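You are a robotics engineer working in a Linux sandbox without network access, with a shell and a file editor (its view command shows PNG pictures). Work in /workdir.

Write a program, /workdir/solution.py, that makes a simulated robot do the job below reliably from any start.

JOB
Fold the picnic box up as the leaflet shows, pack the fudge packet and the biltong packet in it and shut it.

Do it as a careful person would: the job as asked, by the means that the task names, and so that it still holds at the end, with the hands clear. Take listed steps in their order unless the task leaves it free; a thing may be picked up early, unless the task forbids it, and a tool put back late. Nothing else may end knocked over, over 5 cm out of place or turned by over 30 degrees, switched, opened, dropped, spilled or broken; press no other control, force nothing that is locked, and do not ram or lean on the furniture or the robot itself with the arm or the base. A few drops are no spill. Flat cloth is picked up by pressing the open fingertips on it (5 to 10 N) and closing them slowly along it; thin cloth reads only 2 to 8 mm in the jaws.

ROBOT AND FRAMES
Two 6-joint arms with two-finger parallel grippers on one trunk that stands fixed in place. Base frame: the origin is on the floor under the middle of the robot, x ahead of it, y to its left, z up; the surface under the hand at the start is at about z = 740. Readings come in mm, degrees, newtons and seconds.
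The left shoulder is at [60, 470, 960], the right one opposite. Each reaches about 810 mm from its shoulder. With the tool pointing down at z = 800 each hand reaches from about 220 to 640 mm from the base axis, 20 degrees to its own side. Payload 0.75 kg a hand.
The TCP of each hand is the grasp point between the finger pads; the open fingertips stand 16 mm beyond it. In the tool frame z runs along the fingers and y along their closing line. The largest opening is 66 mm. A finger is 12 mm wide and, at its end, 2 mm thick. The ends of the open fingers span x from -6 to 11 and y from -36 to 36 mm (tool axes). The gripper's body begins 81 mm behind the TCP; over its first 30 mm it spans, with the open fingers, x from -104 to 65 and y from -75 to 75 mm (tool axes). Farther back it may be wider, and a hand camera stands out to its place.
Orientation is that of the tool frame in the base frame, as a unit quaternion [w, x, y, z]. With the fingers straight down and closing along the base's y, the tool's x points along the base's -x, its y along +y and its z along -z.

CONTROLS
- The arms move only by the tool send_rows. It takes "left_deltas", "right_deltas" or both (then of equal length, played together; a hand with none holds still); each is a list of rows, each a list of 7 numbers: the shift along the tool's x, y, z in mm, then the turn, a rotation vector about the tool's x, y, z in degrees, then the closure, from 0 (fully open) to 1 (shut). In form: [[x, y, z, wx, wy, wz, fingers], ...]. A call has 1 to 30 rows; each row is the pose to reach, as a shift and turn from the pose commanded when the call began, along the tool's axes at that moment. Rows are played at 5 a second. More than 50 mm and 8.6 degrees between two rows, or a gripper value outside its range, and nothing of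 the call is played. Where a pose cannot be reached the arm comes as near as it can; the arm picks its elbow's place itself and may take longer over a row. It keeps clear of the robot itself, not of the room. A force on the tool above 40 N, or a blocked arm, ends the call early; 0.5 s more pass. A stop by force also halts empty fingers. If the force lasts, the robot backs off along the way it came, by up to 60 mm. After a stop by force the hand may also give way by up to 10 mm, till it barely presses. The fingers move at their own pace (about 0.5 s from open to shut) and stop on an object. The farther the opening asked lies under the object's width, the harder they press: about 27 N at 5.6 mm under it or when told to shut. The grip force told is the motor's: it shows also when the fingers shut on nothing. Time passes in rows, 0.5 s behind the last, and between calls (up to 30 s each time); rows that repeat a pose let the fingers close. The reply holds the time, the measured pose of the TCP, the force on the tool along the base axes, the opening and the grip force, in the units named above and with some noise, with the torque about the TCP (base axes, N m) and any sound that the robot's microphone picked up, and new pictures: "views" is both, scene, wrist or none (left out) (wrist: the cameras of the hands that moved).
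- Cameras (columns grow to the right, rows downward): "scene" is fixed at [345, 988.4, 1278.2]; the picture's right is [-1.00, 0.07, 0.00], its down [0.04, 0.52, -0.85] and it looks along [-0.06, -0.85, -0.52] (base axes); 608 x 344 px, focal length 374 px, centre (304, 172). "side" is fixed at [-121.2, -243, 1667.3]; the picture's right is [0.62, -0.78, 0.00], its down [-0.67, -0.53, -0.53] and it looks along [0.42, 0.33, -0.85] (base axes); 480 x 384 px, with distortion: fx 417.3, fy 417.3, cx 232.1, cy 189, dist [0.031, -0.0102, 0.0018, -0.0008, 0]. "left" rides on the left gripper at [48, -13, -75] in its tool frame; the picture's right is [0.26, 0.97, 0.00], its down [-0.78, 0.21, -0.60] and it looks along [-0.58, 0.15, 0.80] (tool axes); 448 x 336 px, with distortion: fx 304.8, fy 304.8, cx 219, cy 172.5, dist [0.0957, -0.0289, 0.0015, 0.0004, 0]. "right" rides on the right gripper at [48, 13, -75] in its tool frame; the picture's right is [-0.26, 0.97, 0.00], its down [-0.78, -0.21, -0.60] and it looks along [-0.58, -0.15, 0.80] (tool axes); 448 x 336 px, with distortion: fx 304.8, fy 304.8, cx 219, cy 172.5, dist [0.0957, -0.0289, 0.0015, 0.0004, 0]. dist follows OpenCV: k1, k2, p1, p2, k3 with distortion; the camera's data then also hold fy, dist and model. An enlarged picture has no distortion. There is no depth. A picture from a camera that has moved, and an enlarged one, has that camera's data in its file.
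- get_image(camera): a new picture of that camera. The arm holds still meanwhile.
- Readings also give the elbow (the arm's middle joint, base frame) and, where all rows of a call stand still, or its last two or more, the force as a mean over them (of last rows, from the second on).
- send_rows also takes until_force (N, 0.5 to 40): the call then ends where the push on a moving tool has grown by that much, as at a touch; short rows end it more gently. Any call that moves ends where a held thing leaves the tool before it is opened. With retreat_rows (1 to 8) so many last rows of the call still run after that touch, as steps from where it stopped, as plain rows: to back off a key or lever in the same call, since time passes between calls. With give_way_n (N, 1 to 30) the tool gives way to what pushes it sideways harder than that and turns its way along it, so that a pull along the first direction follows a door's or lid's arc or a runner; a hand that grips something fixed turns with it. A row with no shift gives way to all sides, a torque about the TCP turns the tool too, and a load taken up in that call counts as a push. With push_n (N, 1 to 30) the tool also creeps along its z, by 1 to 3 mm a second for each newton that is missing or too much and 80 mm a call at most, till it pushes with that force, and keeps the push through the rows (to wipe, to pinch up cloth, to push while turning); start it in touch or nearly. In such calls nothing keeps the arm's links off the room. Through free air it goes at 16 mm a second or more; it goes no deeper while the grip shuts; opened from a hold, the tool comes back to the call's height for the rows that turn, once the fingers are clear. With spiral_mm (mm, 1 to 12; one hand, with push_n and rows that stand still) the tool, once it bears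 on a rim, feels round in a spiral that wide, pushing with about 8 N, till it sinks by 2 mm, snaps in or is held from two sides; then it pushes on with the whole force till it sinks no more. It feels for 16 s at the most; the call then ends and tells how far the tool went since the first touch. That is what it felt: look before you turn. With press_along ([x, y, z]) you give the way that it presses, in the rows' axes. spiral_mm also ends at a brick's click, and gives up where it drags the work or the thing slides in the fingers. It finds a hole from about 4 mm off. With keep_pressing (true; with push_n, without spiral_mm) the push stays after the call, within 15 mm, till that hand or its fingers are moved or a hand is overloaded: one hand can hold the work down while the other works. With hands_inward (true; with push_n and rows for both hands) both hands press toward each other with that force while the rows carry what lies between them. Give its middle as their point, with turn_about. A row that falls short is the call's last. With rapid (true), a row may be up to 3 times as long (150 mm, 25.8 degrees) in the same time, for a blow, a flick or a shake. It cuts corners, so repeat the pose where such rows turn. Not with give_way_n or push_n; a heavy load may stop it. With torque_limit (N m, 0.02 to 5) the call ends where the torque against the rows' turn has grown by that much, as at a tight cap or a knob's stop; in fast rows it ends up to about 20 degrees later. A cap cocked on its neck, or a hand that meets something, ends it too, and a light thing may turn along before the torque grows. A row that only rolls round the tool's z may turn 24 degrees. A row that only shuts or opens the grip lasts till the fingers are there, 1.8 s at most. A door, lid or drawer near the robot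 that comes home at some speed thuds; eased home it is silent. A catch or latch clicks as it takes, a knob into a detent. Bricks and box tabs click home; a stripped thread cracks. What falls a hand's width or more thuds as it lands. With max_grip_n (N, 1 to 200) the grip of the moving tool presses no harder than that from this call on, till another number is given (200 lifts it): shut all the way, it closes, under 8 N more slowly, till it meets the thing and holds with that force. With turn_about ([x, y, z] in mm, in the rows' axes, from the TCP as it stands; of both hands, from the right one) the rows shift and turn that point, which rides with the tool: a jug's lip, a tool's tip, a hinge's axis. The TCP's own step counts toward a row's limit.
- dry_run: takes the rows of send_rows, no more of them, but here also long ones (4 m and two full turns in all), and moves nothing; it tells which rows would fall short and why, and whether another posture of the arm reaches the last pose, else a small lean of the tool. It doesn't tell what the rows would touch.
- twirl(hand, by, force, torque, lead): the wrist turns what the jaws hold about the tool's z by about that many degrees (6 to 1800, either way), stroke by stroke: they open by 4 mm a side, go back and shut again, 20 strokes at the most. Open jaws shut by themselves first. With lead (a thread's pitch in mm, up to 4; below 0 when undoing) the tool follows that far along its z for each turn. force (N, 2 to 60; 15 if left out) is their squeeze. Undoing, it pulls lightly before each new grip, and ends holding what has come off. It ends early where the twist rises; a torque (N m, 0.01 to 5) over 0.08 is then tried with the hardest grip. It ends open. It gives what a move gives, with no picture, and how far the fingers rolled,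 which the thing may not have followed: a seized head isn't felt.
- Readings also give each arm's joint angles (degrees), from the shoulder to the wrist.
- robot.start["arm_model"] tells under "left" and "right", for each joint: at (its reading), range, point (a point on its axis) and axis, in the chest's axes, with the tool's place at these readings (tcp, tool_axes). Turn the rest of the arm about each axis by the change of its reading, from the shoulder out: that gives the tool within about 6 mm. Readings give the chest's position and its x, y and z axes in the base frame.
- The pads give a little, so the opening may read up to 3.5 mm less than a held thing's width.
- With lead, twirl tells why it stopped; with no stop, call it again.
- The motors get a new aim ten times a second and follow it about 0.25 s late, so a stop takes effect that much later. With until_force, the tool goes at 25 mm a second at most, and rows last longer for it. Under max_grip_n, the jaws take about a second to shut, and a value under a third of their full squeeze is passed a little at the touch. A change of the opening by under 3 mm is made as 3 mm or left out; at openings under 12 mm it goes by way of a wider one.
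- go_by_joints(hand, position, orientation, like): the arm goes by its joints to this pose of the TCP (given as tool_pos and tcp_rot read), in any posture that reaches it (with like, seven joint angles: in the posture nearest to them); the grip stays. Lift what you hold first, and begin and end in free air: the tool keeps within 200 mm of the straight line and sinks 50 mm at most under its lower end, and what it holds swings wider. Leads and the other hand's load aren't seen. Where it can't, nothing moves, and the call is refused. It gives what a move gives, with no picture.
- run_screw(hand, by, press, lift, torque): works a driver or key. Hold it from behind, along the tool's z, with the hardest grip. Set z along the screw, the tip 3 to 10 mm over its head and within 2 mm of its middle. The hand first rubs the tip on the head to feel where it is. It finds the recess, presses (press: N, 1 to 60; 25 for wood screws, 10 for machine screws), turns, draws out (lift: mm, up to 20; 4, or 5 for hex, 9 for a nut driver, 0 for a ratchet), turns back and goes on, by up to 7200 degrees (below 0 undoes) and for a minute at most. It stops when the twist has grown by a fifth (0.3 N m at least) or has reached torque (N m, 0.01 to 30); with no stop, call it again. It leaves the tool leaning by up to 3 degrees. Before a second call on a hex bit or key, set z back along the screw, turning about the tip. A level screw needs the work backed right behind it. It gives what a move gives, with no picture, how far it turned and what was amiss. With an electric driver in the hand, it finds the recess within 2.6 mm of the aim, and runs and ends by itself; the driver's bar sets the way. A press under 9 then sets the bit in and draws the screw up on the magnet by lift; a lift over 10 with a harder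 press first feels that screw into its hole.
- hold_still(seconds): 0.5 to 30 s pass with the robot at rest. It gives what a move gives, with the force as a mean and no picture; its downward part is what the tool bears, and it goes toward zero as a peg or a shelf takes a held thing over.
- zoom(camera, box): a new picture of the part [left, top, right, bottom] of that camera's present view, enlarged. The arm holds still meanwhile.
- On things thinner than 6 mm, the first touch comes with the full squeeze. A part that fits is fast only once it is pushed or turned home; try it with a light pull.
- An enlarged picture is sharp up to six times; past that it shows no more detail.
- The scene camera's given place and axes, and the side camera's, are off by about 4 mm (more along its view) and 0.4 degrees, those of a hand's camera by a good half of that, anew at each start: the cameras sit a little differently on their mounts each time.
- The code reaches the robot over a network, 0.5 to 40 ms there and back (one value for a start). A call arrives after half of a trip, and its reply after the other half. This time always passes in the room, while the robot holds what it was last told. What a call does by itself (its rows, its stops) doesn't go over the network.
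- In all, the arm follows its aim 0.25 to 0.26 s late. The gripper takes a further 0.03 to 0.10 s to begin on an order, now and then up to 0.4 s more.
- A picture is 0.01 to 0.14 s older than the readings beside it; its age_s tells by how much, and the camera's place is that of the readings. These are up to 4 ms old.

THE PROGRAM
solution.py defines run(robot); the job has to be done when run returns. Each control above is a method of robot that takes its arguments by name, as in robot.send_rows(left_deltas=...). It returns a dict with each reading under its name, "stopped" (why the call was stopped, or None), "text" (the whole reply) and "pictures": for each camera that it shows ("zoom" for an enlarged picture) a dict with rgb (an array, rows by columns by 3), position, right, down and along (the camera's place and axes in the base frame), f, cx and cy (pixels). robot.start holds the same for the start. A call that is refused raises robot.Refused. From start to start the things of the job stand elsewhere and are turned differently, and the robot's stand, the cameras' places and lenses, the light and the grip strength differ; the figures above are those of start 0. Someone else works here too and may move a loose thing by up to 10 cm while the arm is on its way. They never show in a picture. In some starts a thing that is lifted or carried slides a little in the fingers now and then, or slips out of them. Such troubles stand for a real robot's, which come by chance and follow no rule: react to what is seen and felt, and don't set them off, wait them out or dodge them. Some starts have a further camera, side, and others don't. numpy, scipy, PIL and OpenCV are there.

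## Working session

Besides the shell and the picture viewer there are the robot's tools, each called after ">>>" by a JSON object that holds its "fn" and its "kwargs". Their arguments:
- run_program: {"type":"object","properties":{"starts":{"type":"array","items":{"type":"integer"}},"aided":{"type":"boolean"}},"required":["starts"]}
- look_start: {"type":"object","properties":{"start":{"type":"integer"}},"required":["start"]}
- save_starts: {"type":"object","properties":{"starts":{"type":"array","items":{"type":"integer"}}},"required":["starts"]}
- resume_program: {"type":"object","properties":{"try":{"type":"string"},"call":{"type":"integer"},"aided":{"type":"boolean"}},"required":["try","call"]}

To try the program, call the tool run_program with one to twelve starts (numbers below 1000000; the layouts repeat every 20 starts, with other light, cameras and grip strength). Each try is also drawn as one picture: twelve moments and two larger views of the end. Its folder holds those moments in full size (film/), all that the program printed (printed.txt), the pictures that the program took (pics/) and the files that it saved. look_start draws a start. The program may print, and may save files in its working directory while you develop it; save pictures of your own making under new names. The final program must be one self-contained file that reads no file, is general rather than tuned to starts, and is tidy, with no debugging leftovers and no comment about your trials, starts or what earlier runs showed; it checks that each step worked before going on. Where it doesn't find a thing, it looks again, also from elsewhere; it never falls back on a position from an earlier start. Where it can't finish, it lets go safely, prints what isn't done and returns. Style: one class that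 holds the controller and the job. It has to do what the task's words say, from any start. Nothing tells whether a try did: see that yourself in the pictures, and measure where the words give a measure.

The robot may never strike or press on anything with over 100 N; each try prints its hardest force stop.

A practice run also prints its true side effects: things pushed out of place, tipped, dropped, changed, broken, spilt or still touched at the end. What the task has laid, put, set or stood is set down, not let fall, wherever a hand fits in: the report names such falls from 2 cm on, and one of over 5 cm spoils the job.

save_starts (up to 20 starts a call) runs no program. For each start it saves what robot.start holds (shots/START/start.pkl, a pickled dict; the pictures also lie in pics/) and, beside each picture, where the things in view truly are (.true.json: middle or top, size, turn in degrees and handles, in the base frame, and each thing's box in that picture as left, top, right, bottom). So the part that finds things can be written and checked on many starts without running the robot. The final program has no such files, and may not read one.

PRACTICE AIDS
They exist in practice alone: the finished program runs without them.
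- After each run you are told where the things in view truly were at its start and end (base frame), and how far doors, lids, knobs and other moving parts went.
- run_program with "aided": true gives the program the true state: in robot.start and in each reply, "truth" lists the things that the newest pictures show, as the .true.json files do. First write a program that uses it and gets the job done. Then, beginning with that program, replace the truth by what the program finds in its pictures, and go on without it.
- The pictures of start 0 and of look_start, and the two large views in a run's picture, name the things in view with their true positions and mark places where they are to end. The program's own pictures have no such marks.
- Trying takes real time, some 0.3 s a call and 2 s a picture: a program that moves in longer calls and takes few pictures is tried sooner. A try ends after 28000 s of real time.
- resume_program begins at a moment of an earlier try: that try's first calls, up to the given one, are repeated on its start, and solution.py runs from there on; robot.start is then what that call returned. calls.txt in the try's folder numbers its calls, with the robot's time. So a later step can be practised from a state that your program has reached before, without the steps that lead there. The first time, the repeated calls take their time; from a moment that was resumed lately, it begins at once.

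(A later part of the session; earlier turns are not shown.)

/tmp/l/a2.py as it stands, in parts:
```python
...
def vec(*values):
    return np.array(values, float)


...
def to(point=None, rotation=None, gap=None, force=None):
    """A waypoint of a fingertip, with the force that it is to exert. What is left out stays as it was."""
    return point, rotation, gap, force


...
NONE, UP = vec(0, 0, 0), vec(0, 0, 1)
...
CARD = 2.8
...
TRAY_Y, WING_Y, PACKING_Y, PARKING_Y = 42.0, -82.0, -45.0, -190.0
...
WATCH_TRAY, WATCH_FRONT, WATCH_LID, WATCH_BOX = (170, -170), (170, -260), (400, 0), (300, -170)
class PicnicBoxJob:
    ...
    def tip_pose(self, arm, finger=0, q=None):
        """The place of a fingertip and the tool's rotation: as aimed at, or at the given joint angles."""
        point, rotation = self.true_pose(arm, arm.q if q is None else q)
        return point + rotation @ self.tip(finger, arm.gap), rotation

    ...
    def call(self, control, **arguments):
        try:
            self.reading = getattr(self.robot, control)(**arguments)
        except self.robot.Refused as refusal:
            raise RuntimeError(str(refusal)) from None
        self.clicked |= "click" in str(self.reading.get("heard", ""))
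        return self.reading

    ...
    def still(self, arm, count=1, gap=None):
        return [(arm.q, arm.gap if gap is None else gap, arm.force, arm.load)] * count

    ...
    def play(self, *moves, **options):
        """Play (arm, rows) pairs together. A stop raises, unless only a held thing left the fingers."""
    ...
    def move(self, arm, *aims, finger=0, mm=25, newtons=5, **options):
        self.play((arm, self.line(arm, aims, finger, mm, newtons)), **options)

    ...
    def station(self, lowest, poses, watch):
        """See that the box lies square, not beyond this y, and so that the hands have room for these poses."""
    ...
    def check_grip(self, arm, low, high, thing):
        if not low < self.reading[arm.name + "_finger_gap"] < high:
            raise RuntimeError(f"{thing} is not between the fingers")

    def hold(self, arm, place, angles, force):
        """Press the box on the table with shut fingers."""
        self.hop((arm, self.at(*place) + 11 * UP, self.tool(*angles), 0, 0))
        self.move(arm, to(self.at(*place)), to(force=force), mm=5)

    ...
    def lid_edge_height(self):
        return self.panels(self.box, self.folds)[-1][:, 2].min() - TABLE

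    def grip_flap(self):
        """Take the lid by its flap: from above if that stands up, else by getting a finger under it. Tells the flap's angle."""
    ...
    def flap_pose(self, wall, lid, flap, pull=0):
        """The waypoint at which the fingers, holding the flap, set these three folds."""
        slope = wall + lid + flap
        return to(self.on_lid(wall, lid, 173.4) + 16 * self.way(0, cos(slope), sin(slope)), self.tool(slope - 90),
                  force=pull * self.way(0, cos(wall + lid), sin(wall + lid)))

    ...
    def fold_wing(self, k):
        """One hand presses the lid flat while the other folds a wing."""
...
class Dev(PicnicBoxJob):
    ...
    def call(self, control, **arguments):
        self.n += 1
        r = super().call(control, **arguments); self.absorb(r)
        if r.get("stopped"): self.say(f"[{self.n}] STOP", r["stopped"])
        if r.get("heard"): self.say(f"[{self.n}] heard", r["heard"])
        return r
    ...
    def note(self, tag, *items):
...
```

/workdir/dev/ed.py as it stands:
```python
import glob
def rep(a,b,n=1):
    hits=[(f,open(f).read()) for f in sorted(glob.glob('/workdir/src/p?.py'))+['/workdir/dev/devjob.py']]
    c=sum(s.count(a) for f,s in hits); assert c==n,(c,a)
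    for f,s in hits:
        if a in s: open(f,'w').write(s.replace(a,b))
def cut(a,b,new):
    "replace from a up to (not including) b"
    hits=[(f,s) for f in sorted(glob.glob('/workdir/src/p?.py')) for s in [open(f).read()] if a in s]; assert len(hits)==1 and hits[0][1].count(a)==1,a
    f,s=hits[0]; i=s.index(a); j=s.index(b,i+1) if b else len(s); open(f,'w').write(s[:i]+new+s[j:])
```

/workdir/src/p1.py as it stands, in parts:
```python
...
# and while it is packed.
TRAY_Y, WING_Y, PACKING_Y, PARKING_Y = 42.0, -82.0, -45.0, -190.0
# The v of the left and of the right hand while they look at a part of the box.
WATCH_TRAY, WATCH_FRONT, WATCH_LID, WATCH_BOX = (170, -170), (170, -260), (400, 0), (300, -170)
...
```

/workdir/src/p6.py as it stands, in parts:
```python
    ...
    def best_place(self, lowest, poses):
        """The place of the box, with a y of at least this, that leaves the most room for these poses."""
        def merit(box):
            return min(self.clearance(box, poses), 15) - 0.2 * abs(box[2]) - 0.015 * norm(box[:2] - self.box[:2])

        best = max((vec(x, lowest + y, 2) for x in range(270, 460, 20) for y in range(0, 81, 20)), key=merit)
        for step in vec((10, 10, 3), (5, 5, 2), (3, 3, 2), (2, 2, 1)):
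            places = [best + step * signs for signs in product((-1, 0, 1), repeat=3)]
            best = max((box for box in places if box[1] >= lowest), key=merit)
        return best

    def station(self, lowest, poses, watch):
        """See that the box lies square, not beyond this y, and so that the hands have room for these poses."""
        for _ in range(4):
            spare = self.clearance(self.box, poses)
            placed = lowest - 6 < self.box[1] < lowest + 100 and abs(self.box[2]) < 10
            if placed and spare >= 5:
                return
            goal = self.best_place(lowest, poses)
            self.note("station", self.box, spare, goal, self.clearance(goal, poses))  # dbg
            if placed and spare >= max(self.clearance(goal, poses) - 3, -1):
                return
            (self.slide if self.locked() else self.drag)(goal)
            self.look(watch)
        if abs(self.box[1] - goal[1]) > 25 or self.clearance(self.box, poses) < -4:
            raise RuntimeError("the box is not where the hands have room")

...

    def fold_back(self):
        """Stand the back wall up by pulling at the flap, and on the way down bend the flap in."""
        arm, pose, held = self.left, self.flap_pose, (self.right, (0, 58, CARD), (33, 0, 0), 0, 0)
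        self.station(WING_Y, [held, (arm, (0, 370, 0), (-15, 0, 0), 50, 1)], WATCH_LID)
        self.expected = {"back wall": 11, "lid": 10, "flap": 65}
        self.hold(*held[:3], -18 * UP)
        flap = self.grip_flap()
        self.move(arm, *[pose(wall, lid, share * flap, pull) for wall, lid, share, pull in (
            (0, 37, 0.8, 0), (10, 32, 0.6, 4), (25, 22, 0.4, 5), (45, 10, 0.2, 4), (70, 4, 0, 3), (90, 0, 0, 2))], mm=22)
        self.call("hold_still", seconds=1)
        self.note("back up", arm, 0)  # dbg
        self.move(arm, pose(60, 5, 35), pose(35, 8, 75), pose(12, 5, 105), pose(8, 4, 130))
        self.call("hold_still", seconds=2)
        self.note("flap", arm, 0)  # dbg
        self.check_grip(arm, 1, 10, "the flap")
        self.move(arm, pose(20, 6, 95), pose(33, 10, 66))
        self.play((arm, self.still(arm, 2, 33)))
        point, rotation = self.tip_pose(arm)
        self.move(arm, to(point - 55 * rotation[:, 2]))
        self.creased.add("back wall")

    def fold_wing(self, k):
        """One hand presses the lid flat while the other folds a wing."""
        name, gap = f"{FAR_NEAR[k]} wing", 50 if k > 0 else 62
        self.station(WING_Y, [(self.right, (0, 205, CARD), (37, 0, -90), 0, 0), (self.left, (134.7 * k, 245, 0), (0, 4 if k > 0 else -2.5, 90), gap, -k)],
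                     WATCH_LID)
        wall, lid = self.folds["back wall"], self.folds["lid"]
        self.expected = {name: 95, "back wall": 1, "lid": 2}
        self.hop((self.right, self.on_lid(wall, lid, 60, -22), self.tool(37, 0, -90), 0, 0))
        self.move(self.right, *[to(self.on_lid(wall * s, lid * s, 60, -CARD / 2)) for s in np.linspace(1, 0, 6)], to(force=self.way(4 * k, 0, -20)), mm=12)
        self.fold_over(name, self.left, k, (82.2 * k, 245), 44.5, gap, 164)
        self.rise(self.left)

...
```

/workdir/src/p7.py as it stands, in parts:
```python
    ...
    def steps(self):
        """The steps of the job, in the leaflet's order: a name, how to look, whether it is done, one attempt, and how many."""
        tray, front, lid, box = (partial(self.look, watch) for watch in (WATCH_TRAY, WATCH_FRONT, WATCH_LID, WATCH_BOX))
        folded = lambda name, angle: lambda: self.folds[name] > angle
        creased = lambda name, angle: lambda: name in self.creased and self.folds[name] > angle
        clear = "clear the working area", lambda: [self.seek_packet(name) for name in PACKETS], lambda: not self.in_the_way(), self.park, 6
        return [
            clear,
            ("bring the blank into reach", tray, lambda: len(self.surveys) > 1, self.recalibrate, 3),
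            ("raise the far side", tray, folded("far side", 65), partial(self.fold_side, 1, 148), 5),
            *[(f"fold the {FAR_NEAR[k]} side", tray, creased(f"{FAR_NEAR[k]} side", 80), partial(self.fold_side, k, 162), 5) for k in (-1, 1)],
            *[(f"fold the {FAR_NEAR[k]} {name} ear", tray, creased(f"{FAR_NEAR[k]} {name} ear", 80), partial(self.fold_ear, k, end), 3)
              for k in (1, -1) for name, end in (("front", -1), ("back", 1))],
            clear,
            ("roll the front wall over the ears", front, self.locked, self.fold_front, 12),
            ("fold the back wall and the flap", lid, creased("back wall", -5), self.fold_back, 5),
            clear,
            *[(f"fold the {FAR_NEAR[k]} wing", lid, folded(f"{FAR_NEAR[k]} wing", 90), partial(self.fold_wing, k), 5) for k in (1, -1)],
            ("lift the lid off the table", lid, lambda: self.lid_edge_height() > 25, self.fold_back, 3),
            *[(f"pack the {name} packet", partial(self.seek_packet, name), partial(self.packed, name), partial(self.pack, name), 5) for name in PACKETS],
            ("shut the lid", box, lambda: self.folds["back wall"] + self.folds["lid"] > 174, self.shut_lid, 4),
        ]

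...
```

```bash
cd /workdir; ls runs/045_start12 runs/046_start12; for r in 044 045 046 047 048; do echo == $r; cut -c1-200 runs/${r}_start12/out.txt | tail -24; done
```

```text
runs/045_start12:
calls.txt
film
film.png
log.pkl
out.txt
pics
printed.txt
solution.py

runs/046_start12:
calls.txt
film
film.png
log.pkl
out.txt
pics
printed.txt
solution.py
== 044
[207] rest t=314.6 ls:92 fw:30 lfe:96 wt:1 iw:1 rs:92 rfe:102 lbe:96 rbe:103 [345.0, 86.0, 741.0] 3.0 0
[210] up t=318.7 ls:92 fw:86 lfe:96 wt:4 iw:4 rs:92 rfe:102 lbe:96 rbe:103 [345.0, 86.0, 741.0] 3.0 0
[212] down t=320.2 ls:92 fw:91 lfe:100 wt:39 iw:14 rs:92 rfe:102 lbe:96 rbe:103 [345.0, 86.0, 741.0] 3.0 0
    right +y [  0.4 -57.   82.9] -y [   0.6 -100.7   45.5] F [-4.5 -4.7  2.9] T [ 8.3  6.6 10. ] gap 57.6 gf 0.1 dq [-0.1  0.2 -0.1 -1.   0.4  0.8]
[214] down t=321.4 ls:92 fw:91 lfe:97 wt:66 iw:26 rs:92 rfe:102 lbe:96 rbe:103 [345.0, 86.0, 741.0] 3.0 0
    right +y [  0.7 -46.5  56.7] -y [  0.8 -96.4  27.8] F [-3.2 -6.5  4.7] T [17.   0.2  0. ] gap 57.6 gf 0.0 dq [ 0.1  0.1 -0.1 -0.6  0.2  0.6]
[216] down t=322.6 ls:91 fw:91 lfe:97 wt:76 iw:45 rs:92 rfe:101 lbe:96 rbe:103 [345.0, 86.0, 741.0] 3.0 0
    right +y [  1.4 -49.8  36.9] -y [  1.5 -91.8  23.1] F [-4.9 -8.2 10.8] T [ 8.3  6.6 -1. ] gap 44.2 gf 3.6 dq [ 0.2  0.5  0.1 -0.8  0.1  0.6]
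STOPPED stopped in row 3 (right hand): the held thing left the tool; the commanded pose is now the
[219] down t=325.3 ls:91 fw:90 lfe:92 wt:97 iw:53 rs:91 rfe:92 lbe:96 rbe:103 [345.0, 86.0, 741.0] 3.0 0
    right +y [  2.8 -63.   20.4] -y [  3.  -91.6  19.5] F [ 3.1 -1.7  7.3] T [-29.4  12.4   8. ] gap 28.6 gf 5.4 dq [ 0.3 -0.   0.7 -0.5 -0.   0.8]
[221] low t=326.7 ls:91 fw:90 lfe:91 wt:98 iw:56 rs:91 rfe:92 lbe:96 rbe:103 [345.0, 86.0, 741.0] 3.0 0
[223] pinch t=328.9 ls:91 fw:90 lfe:90 wt:70 iw:110 rs:91 rfe:90 lbe:96 rbe:103 [345.0, 86.0, 741.0] 3.0 0
    right +y [  1.4 -82.4  21.3] -y [  1.4 -91.2  21.1] F [ 3.1 -1.4  0.1] T [-32.9   2.6  -1. ] gap 8.8 gf 12.0 dq [ 0.4  0.6 -0.1 -0.8  0.1  0.7]
[225] low 200 12 t=330.2 ls:91 fw:90 lfe:90 wt:80 iw:101 rs:91 rfe:90 lbe:96 rbe:103 [345.0, 86.0, 741.0] 3.0 0
    right +y [  1.1 -82.1  19.4] -y [  1.1 -91.1  19.2] F [-0.1 -5.1 18.2] T [-23.4  12.1   0. ] gap 9.0 gf 12.3 dq [ 0.4  0.8 -0.5 -1.   0.6  1. ]
   HEAR heard click, click
[227] low 200 22 t=331.2 ls:91 fw:90 lfe:90 wt:80 iw:101 rs:91 rfe:90 lbe:96 rbe:103 [345.0, 86.0, 741.0] 3.0 0
    right +y [  0.6 -82.   12. ] -y [  0.7 -91.5  11.8] F [ 2.2 -0.9 19.6] T [-22.7   7.1  -4. ] gap 9.5 gf 13.4 dq [ 0.3 -0.  -0.5 -1.1  1.1  1. ]
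[229] low 200 26 t=331.9 ls:91 fw:90 lfe:90 wt:80 iw:101 rs:91 rfe:90 lbe:96 rbe:103 [345.0, 86.0, 741.0] 3.0 0
    right +y [  0.  -82.3   7.1] -y [  0.1 -91.5   6.9] F [ 3.3  2.4 19. ] T [-13.6   8.7  -9. ] gap 9.2 gf 13.1 dq [ 0.4 -0.4 -0.7 -1.2  1.8  1.2]
[231] low t=333.6 ls:91 fw:90 lfe:90 wt:80 iw:101 rs:91 rfe:90 lbe:96 rbe:103 [345.0, 86.0, 742.0] 3.0 0
[234] front t=336.3 ls:91 fw:90 lfe:90 wt:80 iw:99 rs:91 rfe:90 lbe:96 rbe:103 [345.0, 86.0, 741.0] 3.0 0
[240] end t=341.5 ls:91 fw:90 lfe:90 wt:80 iw:99 rs:91 rfe:90 lbe:96 rbe:103 [345.0, 86.0, 741.0] 3.0 0
== 045
STOPPED stopped in row 5 (right hand): the force on the tool passed its limit at 40 N (the reading
Traceback (most recent call last):
  File "solution.py", line 671, in run
    try: main(c,robot)
         ~~~~^^^^^^^^^
  File "solution.py", line 664, in main
    x.back(); x.away(L,980); x.free(R,850); x.look('step 7',(0,200,90),600); x.look('packets',(0,-300,0),400)
    ~~~~~~^^
  File "solution.py", line 563, in back
    if not held: s.hold(R,0,58,Rx(33)@DOWN,18)
                 ~~~~~~^^^^^^^^^^^^^^^^^^^^^^^
  File "solution.py", line 359, in hold
    t=TIP(); s.hop(a,s.W(u,v,14),s.S.Q@R,1,t,z); s.go(a,[(s.W(u,v,2.8),),(None,None,None,F+A(0,0,-N))],t,5)
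                                                 ~~~~^^^^^^^^^^^^^^^^^^^^^^^^^^^^^^^^^^^^^^^^^^^^^^^^^^^^^^
  File "solution.py", line 352, in go
    def go(s,a,wps,pt=Z3,mm=25,deg=6,dF=5,**kw): return s.T.go(a,a.line(wps,pt,mm,deg,dF),**kw)
                                                        ~~~~~~^^^^^^^^^^^^^^^^^^^^^^^^^^^^^^^^^
  File "solution.py", line 284, in go
    def go(s,a,path,**kw): return s.run(**{a.h[0].upper():path},**kw)
                                  ~~~~~^^^^^^^^^^^^^^^^^^^^^^^^^^^^^^
  File "solution.py", line 282, in run
    if r['stopped']: raise RuntimeError(r['stopped'])
                     ^^^^^^^^^^^^^^^^^^^^^^^^^^^^^^^^
RuntimeError: stopped in row 5 (right hand): the force on the tool passed its limit at 40 N (the readings are from after the stop) (hand on the other arm); the commanded pose is now the measured one
== 046
[356] lift t=511.3 ls:90 fw:90 lfe:90 wt:80 iw:99 rs:91 lbe:96 rbe:103 rlw:99 lf:65 [377.0, -83.0, 742.0] 0.0 0
   stroke from 0.0 to 40: off -16.0 gf 0.0 tip [-101.2  249.4   30.3]
[361] lift t=517.9 ls:90 fw:90 lfe:90 wt:80 iw:99 rs:91 lbe:96 rbe:103 rlw:99 lf:65 [377.0, -84.0, 742.0] 0.0 0
   stroke from 0.0 to 40: off -14.3 gf 0.1 tip [-102.9  249.5   29.8]
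[366] lift t=524.4 ls:90 fw:90 lfe:90 wt:80 iw:99 rs:91 lbe:96 rbe:103 rlw:99 lf:65 [377.0, -84.0, 742.0] 0.0 0
   stroke from 0.0 to 40: off -14.6 gf 0.1 tip [-102.5  250.1   29.3]
[371] lift t=530.9 ls:90 fw:90 lfe:90 wt:80 iw:99 rs:91 lbe:96 rbe:103 rlw:99 lf:65 [377.0, -84.0, 742.0] 0.0 0
   stroke from 0.0 to 40: off -15.0 gf 0.1 tip [-102.2  250.    30.6]
[376] lift t=537.5 ls:90 fw:90 lfe:90 wt:80 iw:99 rs:91 lbe:96 rbe:103 rlw:99 lf:65 [377.0, -84.0, 742.0] 0.0 0
   stroke from 0.0 to 40: off -14.5 gf 0.1 tip [-102.7  249.1   30.3]
[381] lift t=544.1 ls:90 fw:90 lfe:90 wt:80 iw:99 rs:91 lbe:96 rbe:103 rlw:99 lf:65 [377.0, -84.0, 742.0] 0.0 0
Traceback (most recent call last):
  File "solution.py", line 671, in run
    try: main(c,robot)
         ~~~~^^^^^^^^^
  File "solution.py", line 666, in main
    x.slide(378,-85); x.flatten(); x.wing(1); x.wing(-1); x.away(L); x.away(R); x.look('rest',(0,200,90),600); x.lidup(); x.tuck()
                                              ~~~~~~^^^^
  File "solution.py", line 611, in wing
    r,o,Rh=s.lift(L,P,n,Ln,sign,lambda:s.ang(name),G=50 if k>0 else 63,roll=4 if k>0 else 2,H=H); s.stroke(L,P,n,Ln,o,r,60,H)
           ~~~~~~^^^^^^^^^^^^^^^^^^^^^^^^^^^^^^^^^^^^^^^^^^^^^^^^^^^^^^^^^^^^^^^^^^^^^^^^^^^^^^^
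  File "solution.py", line 409, in lift
    raise RuntimeError('no lift')
RuntimeError: no lift
== 047
[361] a t=515.7 ls:90 fw:90 wt:80 iw:99 rs:91 lbe:96 rbe:103 rlw:99 llw:5 lf:65 [377.0, -84.0, 742.0] 0.0 0
[363] b t=517.7 ls:90 fw:90 wt:80 iw:99 rs:91 lbe:96 rbe:103 rlw:99 llw:5 lf:65 [377.0, -84.0, 742.0] 0.0 0
== roll 2 H 5 rows 2 V 7: start [-129.8  248.     2.1] gf 6.0 | up [-125.2  247.2    6.1] gf 3.9 wing 4.6 | later gf 4.4 wing 5.2
[370] a t=524.2 ls:90 fw:90 wt:80 iw:99 rs:91 lbe:96 rbe:103 rlw:99 llw:5 lf:65 [377.0, -84.0, 742.0] 0.0 0
[372] b t=526.2 ls:90 fw:90 wt:80 iw:99 rs:91 lbe:96 rbe:103 rlw:99 llw:6 lf:65 [377.0, -84.0, 742.0] 0.0 0
== roll 5 H 5 rows 2 V 7: start [-129.9  249.2    2.3] gf 5.7 | up [-125.3  247.5    6.5] gf 3.6 wing 5.3 | later gf 4.2 wing 5.8
[378] a t=532.4 ls:90 fw:90 wt:80 iw:99 rs:91 lbe:96 rbe:103 rlw:99 llw:4 lf:65 [377.0, -84.0, 742.0] 0.0 0
[380] b t=534.5 ls:90 fw:90 wt:80 iw:99 rs:91 lbe:96 rbe:103 rlw:99 llw:5 lf:65 [377.0, -84.0, 742.0] 0.0 0
== roll 5 H 5 rows 1 V 7: start [-128.5  249.9    2.1] gf 5.5 | up [-125.3  248.8    6. ] gf 4.5 wing 4.1 | later gf 4.4 wing 5.3
[386] a t=540.9 ls:90 fw:90 wt:80 iw:99 rs:91 lbe:96 rbe:103 rlw:99 llw:2 lf:65 [376.0, -84.0, 741.0] 0.0 0
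[388] b t=543.0 ls:90 fw:90 wt:80 iw:99 rs:91 lbe:96 rbe:103 rlw:99 llw:2 lf:65 [376.0, -84.0, 742.0] 0.0 0
== roll 5 H 9 rows 1 V 7: start [-129.1  250.5    2.3] gf 8.9 | up [-126.   249.8    3.7] gf 7.0 wing 1.8 | later gf 7.5 wing 2.4
[394] a t=549.3 ls:90 fw:90 wt:80 iw:99 rs:91 lbe:96 rbe:103 rlw:99 llw:4 lf:65 [376.0, -84.0, 742.0] 0.0 0
[396] b t=551.4 ls:90 fw:90 wt:80 iw:99 rs:91 lbe:96 rbe:103 rlw:99 llw:5 lf:65 [376.0, -84.0, 742.0] 0.0 0
== roll 5 H 2.5 rows 1 V 7: start [-128.6  250.2    2. ] gf 4.2 | up [-125.5  248.9    5.4] gf 2.8 wing 4.3 | later gf 2.9 wing 4.8
[402] a t=557.6 ls:90 fw:90 wt:80 iw:99 rs:91 lbe:96 rbe:103 rlw:99 llw:4 lf:65 [376.0, -84.0, 742.0] 0.0 0
[404] b t=559.6 ls:90 fw:90 wt:80 iw:99 rs:91 lbe:96 rbe:103 rlw:99 llw:5 lf:65 [376.0, -84.0, 742.0] 0.0 0
== roll 8 H 5 rows 1 V 7: start [-130.8  247.     2.2] gf 5.4 | up [-124.9  245.8    7.2] gf 3.7 wing 4.5 | later gf 4.2 wing 5.0
[410] a t=565.9 ls:90 fw:90 wt:80 iw:99 rs:91 lbe:96 rbe:103 rlw:99 llw:4 lf:65 [376.0, -84.0, 742.0] 0.0 0
[412] b t=567.9 ls:90 fw:90 wt:80 iw:99 rs:91 lbe:96 rbe:103 rlw:99 llw:5 lf:65 [376.0, -84.0, 742.0] 0.0 0
== roll 5 H 5 rows 1 V 2: start [-129.   250.2    2.1] gf 5.2 | up [-124.7  248.5    6. ] gf 3.2 wing 4.2 | later gf 4.3 wing 5.4
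[418] a t=575.5 ls:90 fw:90 wt:80 iw:99 rs:91 lbe:96 rbe:103 rlw:99 llw:4 lf:65 [376.0, -84.0, 742.0] 0.0 0
[420] b t=577.6 ls:90 fw:90 wt:80 iw:99 rs:91 lbe:96 rbe:103 rlw:99 llw:5 lf:65 [376.0, -84.0, 742.0] 0.0 0
== roll 5 H 9 rows 4 V 7: start [-127.7  250.4    2.1] gf 9.1 | up [-124.4  249.1    5.6] gf 6.1 wing 4.0 | later gf 7.0 wing 4.6
== 048
[364] lift t=522.6 ls:90 fw:90 wt:80 iw:99 rs:91 lbe:96 rbe:103 rlw:99 llw:2 lf:65 [376.0, -84.0, 741.0] 0.0 0
   stroke from 2.5 to 40: off 1.4 gf 7.2 2.7 tip [-118.5  244.2   25. ]
[369] lift t=529.1 ls:90 fw:90 wt:80 iw:99 rs:91 lbe:96 rbe:103 rlw:99 llw:13 lf:65 [376.0, -84.0, 741.0] 0.0 0
   stroke from 13.2 to 60: off -3.7 gf 4.8 3.0 tip [-102.  247.   30.]
[375] over 170 t=539.9 ls:90 fw:90 wt:80 iw:99 rs:91 lbe:96 rbe:103 rlw:99 llw:172 lf:65 [376.0, -84.0, 742.0] 0.0 0
    left +y [-47.6 247.8   9. ] -y [-33.1 247.9  10.1] F [-7.4  2.9 16.8] T [-4. 25. -2.] gap 14.5 gf 2.5 dq [-0.   0.3 -0.5 -0.8  0.2  1.2]
[378] left lid wing t=543.3 ls:90 fw:90 wt:80 iw:99 rs:91 lbe:96 rbe:103 rlw:99 llw:99 lf:65 [376.0, -84.0, 741.0] 0.0 0
[385] rest t=555.5 ls:90 fw:90 wt:80 iw:99 rs:91 rfe:90 rbe:103 l:3 rlw:99 llw:99 lf:65 [376.0, -84.0, 741.0] 0.0 0
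[392] under t=563.8 ls:90 fw:90 wt:80 iw:99 rs:91 rfe:90 lbe:96 rbe:103 l:3 rlw:99 llw:99 lf:65 [376.0, -83.0, 741.0] 0.0 0
[394] up t=568.6 ls:90 fw:90 wt:80 iw:99 rs:91 bw:77 lbe:96 rbe:103 l:21 rlw:99 llw:99 lf:66 [378.0, -85.0, 741.0] 0.0 0
[396] ajar t=571.5 ls:90 fw:90 wt:80 iw:99 rs:91 bw:91 lbe:96 rbe:103 l:64 rlw:99 llw:99 lf:66 [378.0, -85.0, 741.0] 0.0 0
    left +y [-0.7 93.5 28.7] -y [-0.3 52.  75.9] F [ 0.1  1.9 -0.3] T [-14.   3.  -7.] gap 62.9 gf 0.1 dq [ 0.2  0.1 -0.2 -0.1  0.4  0.5]
[399] off t=574.5 ls:90 fw:90 wt:80 iw:99 rs:91 bw:91 lbe:96 rbe:103 l:63 rlw:99 llw:99 lf:66 [379.0, -85.0, 741.0] 0.0 0
[402] on lid t=579.0 ls:90 fw:90 wt:80 iw:99 rs:91 bw:91 lbe:96 rbe:103 l:63 rlw:99 llw:99 lf:66 [379.0, -85.0, 741.0] 0.0 0
[405] pinched t=582.8 ls:90 fw:90 wt:80 iw:99 rs:91 bw:90 lbe:96 rbe:103 l:70 rlw:99 llw:99 lf:121 [378.0, -85.0, 741.0] 0.0 0
    right +y [  2.9 -31.7 109. ] -y [  2.7 -65.4  83.1] F [ 0.5 -1.5  2.5] T [-9. -1. -4.] gap 42.5 gf 0.6 dq [ 0.6 -0.2 -0.3 -0.2 -0.1  0.7]
[407] in t=584.5 ls:90 fw:90 wt:80 iw:99 rs:91 bw:90 lbe:96 rbe:103 l:81 rlw:99 llw:99 lf:116 [378.0, -85.0, 741.0] -1.0 0
    right +y [  1.5 -41.7  75.7] -y [  1.4 -75.4  60.5] F [-1.3 -3.2  2.3] T [ 9.1 -5.9 -2. ] gap 37.0 gf 2.9 dq [ 0.5  0.1 -0.6 -1.   0.4  0.6]
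[410] pressed t=587.4 ls:90 fw:90 wt:80 iw:99 rs:91 bw:91 lbe:96 rbe:100 l:92 rlw:99 llw:99 lf:89 [378.0, -85.0, 741.0] -1.0 0
    right +y [ -1.6 -42.8  51.1] -y [  -2.  -106.4   51.7] F [-1.9 -1.5  1.9] T [0.9 8.  1. ] gap 63.6 gf 0.1 dq [-0.2 -0.3 -0.5  0.5  0.4 -0.8]
[415] shut t=595.1 ls:90 fw:90 wt:80 iw:99 rs:91 bw:89 lbe:96 rbe:100 l:93 rlw:99 llw:99 lf:87 [378.0, -85.0, 741.0] -1.0 0
[416] end t=595.1 ls:90 fw:90 wt:80 iw:99 rs:91 bw:89 lbe:96 rbe:100 l:93 rlw:99 llw:99 lf:87 [378.0, -85.0, 741.0] -1.0 0
[417] end t=595.1 ls:90 fw:90 lfe:90 wt:80 iw:99 rs:91 bw:89 lbe:96 rbe:100 l:93 rlw:99 llw:99 lf:87 [378.0, -85.0, 741.0] -1.0 0
[419] later t=615.7 ls:90 fw:90 wt:80 iw:99 rs:91 bw:89 lbe:96 rbe:100 l:93 rlw:99 llw:99 lf:87 [378.0, -85.0, 741.0] -1.0 0
```

```bash
cd /workdir; cat > /tmp/e.py <<'EOF'
import sys; sys.path.insert(0,'/workdir/dev')
from ed import *
rep('''        best = max((vec(x, lowest + y, 2) for x in range(270, 460, 20) for y in range(0, 81, 20)), key=merit)''',
'''        best = max((vec(x, y, 2) for x in range(270, 460, 20) for y in np.arange(lowest, HIGHEST_Y - 30, 20)), key=merit)''')
rep('''            best = max((box for box in places if box[1] >= lowest), key=merit)''','''            best = max((box for box in places if lowest <= box[1] <= HIGHEST_Y - 10), key=merit)''')
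rep('''placed = lowest - 6 < self.box[1] < lowest + 100 and''','''placed = lowest - 6 < self.box[1] < HIGHEST_Y and''')
rep('''TRAY_Y, WING_Y, PACKING_Y, PARKING_Y = 42.0, -82.0, -45.0, -190.0
''','''TRAY_Y, WING_Y, PACKING_Y, PARKING_Y, HIGHEST_Y = 42.0, -82.0, -45.0, -190.0, 140.0
''')
cut('''    def fold_back(self):''','''    def fold_wing(self, k):''','''    def take_flap(self):
        """Press the floor on the table with one hand and take the flap with the other. Tells the flap's angle."""
        held = (self.right, (0, 58, CARD), (33, 0, 0), 0, 0)
        self.station(WING_Y, [held, (self.left, (0, 370, 0), (-15, 0, 0), 50, 1)], WATCH_LID)
        self.expected = {"back wall": 11, "lid": 10, "flap": 65}
        self.hold(*held[:3], -18 * UP)
        return self.grip_flap()

    def leave_flap(self):
        self.check_grip(self.left, 1, 10, "the flap")
        self.move(self.left, self.flap_pose(25, 10, 66))
        self.play((self.left, self.still(self.left, 2, 33)))
        point, rotation = self.tip_pose(self.left)
        self.move(self.left, to(point - 55 * rotation[:, 2]))

    def fold_back(self):
        """Stand the back wall up by pulling at the flap, and on the way down bend the flap in."""
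        arm, pose, flap = self.left, self.flap_pose, self.take_flap()
        self.move(arm, *[pose(wall, lid, share * flap, pull) for wall, lid, share, pull in (
            (0, 37, 0.8, 0), (10, 32, 0.6, 4), (25, 22, 0.4, 5), (45, 10, 0.2, 4), (70, 4, 0, 3), (90, 0, 0, 2))], mm=22)
        self.call("hold_still", seconds=1)
        self.note("back up", arm, 0)  # dbg
        self.move(arm, pose(60, 5, 35), pose(35, 8, 75), pose(12, 5, 105), pose(8, 4, 130))
        self.call("hold_still", seconds=2)
        self.note("flap", arm, 0)  # dbg
        self.move(arm, pose(20, 6, 95))
        self.leave_flap()
        self.creased.add("back wall")

    def lift_lid(self):
        """Bend the lid up by its flap, so that a finger fits under it afterwards."""
        flap = self.take_flap()
        self.move(self.left, *[self.flap_pose(wall, lid, flap) for wall, lid in ((5, 15), (15, 25), (30, 30), (42, 32))])
        self.call("hold_still", seconds=1)
        self.note("lid lifted", self.left, 0)  # dbg
        self.leave_flap()

''')
rep('''self.lid_edge_height() > 25, self.fold_back, 3)''','''self.lid_edge_height() > 20, self.lift_lid, 3)''')
EOF
python3 /tmp/e.py && (dev/l2 a3 '' resume a2 14 >/dev/null 2>&1 &) ; sed -n 1,60p dev/tp.py; sleep 100; grep -v "missing\|engaged\|released\|fit\|moved" /tmp/l/a3.txt | cut -c1-240 | sed 's/fs:.*iw:[0-9]* //' | tail -70
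```

```text
# parking and stations on all layouts, without moving
import sys,time; sys.path.insert(0,'/workdir/dev')
from sim2 import *
from importlib.machinery import SourceFileLoader
G={}; exec(SourceFileLoader('b','/workdir/dev/build').load_module().source(False),G); vec=G['vec']; np.set_printoptions(precision=0,suppress=True)
rb=Sim2(12); J=G['PicnicBoxJob'](rb)
for k in range(20):
    T=layout(k); P=lambda n:vec(*T[n]['centre'][:2],T[n]['yaw']); J.box=P('picnic box'); J.packets={n:P(n+' packet') for n in ('biltong','fudge')}
    lx=next((t['centre'][0] for n,t in T.items() if 'leaflet' in n),0); J.leaflet_x=round((lx-96-28)/50)*50+28; J.edge_x=J.leaflet_x-358; J.end_y=ENDS[k]; out=[]
    def carry(name,put,floor,h):
        r=J.grasp_for(J.packets[name],put); out.append(f'{name} {J.packets[name]}->{put} lean {np.degrees(np.arccos(-r[0][2,2])):.0f}'); J.packets[name]=put
    J.carry=carry; t=time.time()
    try:
        while J.in_the_way(): J.park()
    except RuntimeError as e: out.append(str(e))
    print(k,J.leaflet_x,J.end_y,out,[J.grasp_for(p,vec(380,-40,90)) is not None for p in J.packets.values()],f'{time.time()-t:.1f}s')
[308] t=617 real=0 STEP fold the near wing |  [56.4 196.3 6.5]
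[309] look ok [317.4 -72.1 1.4] err [0.9 1.0 0.0] fbe:-3 ffe:-8 nfe:-8 wt:-4 iw:8 l:3 fl:4 | true bw:12 l:2 fwg:95 fl:66
[309] t=618 station [317.4 -72.1 1.4] -51.2 [375.0 -82.0 -1.0] 4.7 | bw:12 l:2 fwg:95 fl:66 [-0.9 -1.0 -0.0]
[317] look ok [374.0 -80.2 -0.6] err [-0.1 0.7 -0.0] fbe:-3 ffe:-8 nfe:-8 wt:-4 iw:8 fwg:-3 fl:5 | true bw:12 l:2 fwg:95 fl:66
[317] t=633 station [374.0 -80.2 -0.6] 1.9 [375.0 -82.0 -1.0] 4.7 | bw:12 l:2 fwg:95 fl:66 [0.1 -0.7 0.0]
[327] t=651 stroke 0 40 9 L + [-108.4 239.6 31.1] - [-46.5 240.6 34.9] err [9.4 -1.8 2.1] F [0.2 -1.9 -8.8] gap 62.0 gf 0.0 | bw:12 fwg:95 nwg:9 fl:66 [-1.1 2.8 -0.4]
[331] t=657 stroke 0 40 9 L + [-112.2 239.7 31.1] - [-50.4 243.0 34.7] err [8.6 -0.4 2.1] F [0.6 -2.2 -8.1] gap 62.0 gf 0 | bw:12 fwg:95 nwg:20 fl:66 [-7.9 -0.5 -2.7]
[335] t=663 stroke 0 40 11 L + [-114.9 233.8 31.0] - [-54.4 246.7 34.9] err [11.6 2.1 2.1] F [1.4 -0.8 -8.8] gap 62.0 gf 0.0 | bw:12 fwg:95 nwg:23 fl:66 [-37.7 -6.4 -11.1]
[339] t=669 stroke 0 40 7 L + [-113.1 228.5 31.1] - [-54.4 248.2 34.9] err [11.9 4.0 2.1] F [0.8 -1.7 -8.8] gap 62.0 gf 0.0 | bw:12 fwg:95 nwg:23 fl:66 [-65.0 -6.0 -17.4]
[340] t=671 TROUBLE the near wing slips off the finger | bw:12 fwg:95 nwg:23 fl:66 [-72.8 -5.3 -18.9]
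[348] look ok [287.4 -85.2 -22.3] err [0.0 0.4 -0.0] fbe:5 ffe:-8 nfe:-8 wt:-4 iw:8 bw:-6 fwg:-3 fl:4 | true bw:13 l:2 fwg:95 nwg:21 fl:66
[348] t=681 station [287.4 -85.2 -22.3] -37.4 [375.0 -82.0 -1.0] 4.7 | bw:13 l:2 fwg:95 nwg:21 fl:66 [-0.0 -0.4 0.0]
[357] look ok [376.4 -85.8 -1.4] err [0.1 0.6 -0.0] fbe:4 nbe:-3 ffe:-8 nfe:-8 wt:-3 iw:8 fwg:-3 fl:4 | true bw:8 l:3 fwg:95 nwg:21 fl:66
[367] t=713 stroke 20.6 60 5 L + [-102.7 241.9 31.9] - [-41.7 253.0 35.3] err [7.8 2.2 1.7] F [-1.4 -1.8 -7.4] gap 62.2 gf 1.0 | bw:8 fwg:95 nwg:64 fl:66 [-37.7 -9.0 -9.8]
[368] t=716 high 2.8 7.0 | bw:8 fwg:95 nwg:150 fl:66 [-49.9 -8.0 -13.3]
[369] t=717 high 0.7 8.5 | bw:8 fwg:95 nwg:156 fl:66 [-50.5 -7.6 -13.4]
[370] t=721 over L + [-55.1 245.6 10.8] - [-37.5 250.2 11.6] err [1.6 -0.1 -1.5] F [-8.4 2.9 12.2] gap 18.2 gf 1.2 | bw:8 fwg:95 nwg:162 fl:66 [-59.0 -5.5 -15.1]
[374] look ok [300.2 -85.9 -23.8] err [0.9 0.3 0.3] fbe:9 nbe:-3 ffe:-8 nfe:-8 wt:-3 iw:8 bw:-6 fwg:-3 nwg:17 fl:3 | true bw:8 l:2 fwg:95 nwg:87 fl:66
[374] t=729 real=28 STEP lift the lid off the table | bw:8 l:2 fwg:95 nwg:87 fl:66 [-0.9 -0.3 -0.3]
[374] t=729 station [300.2 -85.9 -23.8] -25.9 [362.0 -80.0 1.0] 14.9 | bw:8 l:2 fwg:95 nwg:87 fl:66 [-0.9 -0.3 -0.3]
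[382] look FAILED [362.0 -80.0 1.0] err [1.2 4.9 -0.1]  | true bw:8 l:3 fwg:94 nwg:87 fl:66
[383] look FAILED [362.0 -80.0 1.0] err [1.2 4.8 -0.1]  | true bw:8 l:3 fwg:94 nwg:87 fl:66
[384] look FAILED [362.0 -80.0 1.0] err [1.2 4.7 -0.1]  | true bw:8 l:3 fwg:94 nwg:87 fl:66
OVERRIDE
[391] t=760 flap gripped L + [0.4 319.3 55.7] - [0.4 316.9 56.3] err [0.7 0.2 -0.0] F [-2.5 2.8 8.9] gap 2.5 gf 12.1 | bw:8 l:3 fwg:94 nwg:87 fl:66 [0.0 0.5 -0.1]
[391] t=760 TROUBLE a joint of the left arm would be at its end | bw:8 l:3 fwg:94 nwg:87 fl:66 [0.0 0.5 -0.1]
[399] look ok [361.0 -82.6 0.9] err [-0.0 1.3 -0.0] fl:-3 | true bw:8 l:3 fwg:94 nwg:87 fl:65
[399] t=770 real=40 STEP pack the biltong packet | bw:8 l:3 fwg:94 nwg:87 fl:65 [0.0 -1.3 0.0]
[400] t=773 packet biltong [421.3 -258.2 -3.3] 7679.9 ERR [0.0 -0.1 -0.1] z 751.0 tilt 0
[401] look ok [361.3 -83.7 1.0] err [0.1 -0.3 0.1]  | true bw:8 l:3 fwg:94 nwg:87 fl:65
[401] t=774 station [361.3 -83.7 1.0] 22.5 [362.0 -45.0 0.0] 20.7 | bw:8 l:3 fwg:94 nwg:87 fl:65 [-0.1 0.3 -0.1]
[410] look ok [360.5 -44.2 0.6] err [-0.1 -0.4 0.1]  | true bw:8 l:3 fwg:94 nwg:87 fl:65
[413] t=794 packet biltong [421.5 -258.0 -3.3] 5795.4 ERR [0.3 0.1 -0.1] z 751.0 tilt 0
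[416] t=798 gripped R + [60.6 -190.6 5.6] - [57.2 -240.4 5.6] err [-0.2 -0.0 -0.4] F [-1.4 -1.5 7.7] gap 50.0 gf 5.5 | bw:8 l:3 fwg:94 nwg:87 fl:65 [-0.8 1.0 0.1]
[418] t=803 carried R + [8.0 -0.9 74.3] - [58.0 -0.9 74.3] err [-0.3 0.6 0.3] F [-13.3 -17.0 2.4] gap 50.0 gf 5.5 | bw:8 l:3 fwg:94 nwg:87 fl:65 [-1.3 1.3 0.3]
[419] t=806 set down R + [7.2 -2.0 8.7] - [57.2 -2.1 8.6] err [-1.2 -0.4 0.9] F [-2.3 -3.4 7.7] gap 50.0 gf 5.5 | bw:8 l:3 fwg:94 nwg:87 fl:65 [-1.4 1.5 0.4]
[423] t=815 packet biltong [391.5 -42.5 90.6] 7034.9 ERR [0.0 2.0 -0.2] z 753.8 tilt 0
[424] look ok [358.8 -43.1 1.0] err [-0.2 -0.3 0.1] fwg:-3 | true bw:8 l:3 fwg:94 nwg:87 fl:65
[427] t=823 packet biltong [391.5 -41.5 90.6] 6339.2 ERR [0.0 3.1 -0.2] z 753.9 tilt 0
[430] t=828 gripped R + [7.1 0.6 5.6] - [57.1 0.5 5.6] err [-0.2 -0.1 -0.4] F [-1.9 -3.1 6.0] gap 50.0 gf 5.5 | bw:8 l:3 fwg:94 nwg:87 fl:65 [0.3 0.3 -0.0]
[432] t=830 carried R + [6.7 -0.3 74.3] - [56.7 -0.1 74.3] err [-0.0 0.3 0.3] F [13.8 16.6 -3.8] gap 50.0 gf 5.5 | bw:8 l:3 fwg:94 nwg:87 fl:65 [0.2 0.5 -0.0]
[433] t=832 set down R + [6.3 -1.2 6.5] - [56.3 -1.1 6.4] err [-0.7 -0.4 -1.3] F [-1.2 -2.1 5.4] gap 50.0 gf 5.5 | bw:8 l:3 fwg:94 nwg:87 fl:65 [0.0 0.6 0.0]
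[437] t=842 packet biltong [389.2 -43.5 91.0] 7318.5 ERR [-0.0 2.1 -0.2] z 753.8 tilt 0
[438] look ok [357.3 -42.4 1.1] err [-0.3 -0.3 0.0]  | true bw:8 l:3 fwg:94 nwg:87 fl:65
[443] t=848 packet biltong [388.1 -48.1 91.0] 6540.7 ERR [-0.4 -2.7 -0.3] z 753.8 tilt 0
[446] t=853 gripped R + [56.2 -6.7 5.5] - [6.2 -6.7 5.5] err [-0.4 0.1 -0.5] F [-2.6 -2.2 6.1] gap 50.0 gf 5.5 | bw:8 l:3 fwg:94 nwg:87 fl:65 [-0.9 0.5 -0.1]
[448] t=855 carried R + [57.9 -0.3 74.3] - [7.9 -0.5 74.3] err [0.0 0.3 0.3] F [-12.7 -16.7 2.5] gap 50.0 gf 5.5 | bw:8 l:3 fwg:94 nwg:87 fl:65 [-0.9 0.7 -0.1]
[449] t=857 set down R + [57.1 -1.3 6.4] - [7.1 -1.5 6.5] err [-0.7 -0.5 -1.4] F [-0.9 -2.2 5.4] gap 50.0 gf 5.5 | bw:8 l:3 fwg:94 nwg:87 fl:65 [-0.8 0.9 -0.1]
[453] t=863 packet biltong [388.1 -37.5 91.1] 7157.8 ERR [0.1 2.1 -0.3] z 753.8 tilt 0
[454] look ok [355.6 -41.7 1.1] err [-0.3 -0.4 0.0] fwg:-3 | true bw:8 l:3 fwg:94 nwg:87 fl:65
[457] t=871 packet biltong [387.1 -36.2 91.1] 6373.6 ERR [-0.1 3.1 -0.3] z 753.8 tilt 0
[460] t=876 gripped R + [6.9 4.1 5.6] - [56.9 4.4 5.6] err [-0.2 -0.1 -0.4] F [-1.8 -3.3 6.0] gap 50.0 gf 5.5 | bw:8 l:3 fwg:94 nwg:87 fl:65 [-0.6 0.6 0.0]
[462] t=878 carried R + [7.8 -0.8 74.3] - [57.8 -0.8 74.3] err [0.4 -0.1 0.3] F [12.9 17.2 -3.8] gap 50.0 gf 5.5 | bw:8 l:3 fwg:94 nwg:87 fl:65 [-0.5 0.7 0.0]
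[463] t=880 set down R + [7.1 -1.8 6.5] - [57.1 -1.7 6.4] err [-0.2 -0.9 -1.3] F [-1.9 -1.5 5.4] gap 50.0 gf 5.5 | bw:8 l:3 fwg:94 nwg:87 fl:65 [-0.4 0.9 -0.0]
[467] t=890 packet biltong [386.6 -42.6 91.1] 7224.7 ERR [-0.0 2.1 -0.1] z 753.8 tilt 0
[468] look ok [353.7 -40.8 1.1] err [-0.5 -0.3 0.0]  | true bw:8 l:3 fwg:94 nwg:87 fl:65
[471] t=898 packet biltong [385.6 -41.2 91.1] 6316.1 ERR [-0.0 3.4 -0.2] z 753.8 tilt 0
[474] t=902 gripped R + [7.2 -1.6 5.6] - [57.2 -1.5 5.5] err [-0.2 -0.0 -0.4] F [-1.7 -3.1 6.0] gap 50.0 gf 5.5 | bw:8 l:3 fwg:94 nwg:87 fl:65 [-0.4 0.5 0.1]
[478] t=906 carried R + [7.7 -0.8 74.0] - [57.7 -0.9 74.0] err [0.1 0.1 0.0] F [2.5 2.1 -6.4] gap 50.0 gf 5.5 | bw:8 l:3 fwg:94 nwg:87 fl:65 [-0.6 0.8 0.1]
[479] t=908 set down R + [7.1 -1.7 6.1] - [57.1 -1.9 6.0] err [-0.7 -0.7 -1.7] F [-0.9 -2.2 5.4] gap 50.0 gf 5.5 | bw:8 l:3 fwg:94 nwg:87 fl:65 [-0.8 0.9 0.2]
[483] t=918 packet biltong [384.7 -42.0 91.1] 7354.7 ERR [-0.5 1.9 -0.0] z 753.8 tilt 0
[483] t=918 GAVE UP it does not stay as it should | bw:8 l:3 fwg:94 nwg:87 fl:65 [-0.8 1.0 0.2]
END t=924 real=67 bw:8 l:3 fwg:94 nwg:87 fl:65 [32.2 -4.8 13.8] [-59.0 -212.6 11.0]
67s real, 924s sim, peak 41 {'right back ear|right mount': 4.0, 'base0|fudge packet': 2.9, 'front wall|fudge packet': 0.1, 'biltong packet|right finger1': 6.0, 'biltong packet|right finger-1': 5.9, 'base|biltong packet': 9.3}
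near {'right mount|right back ear': (0, 374), 'right mount|right side': (10, 374), 'left rail|right cam': (11, 372), 'left cam|right cam': (6, 372), 'left cam|right rail': (11, 371)}
```

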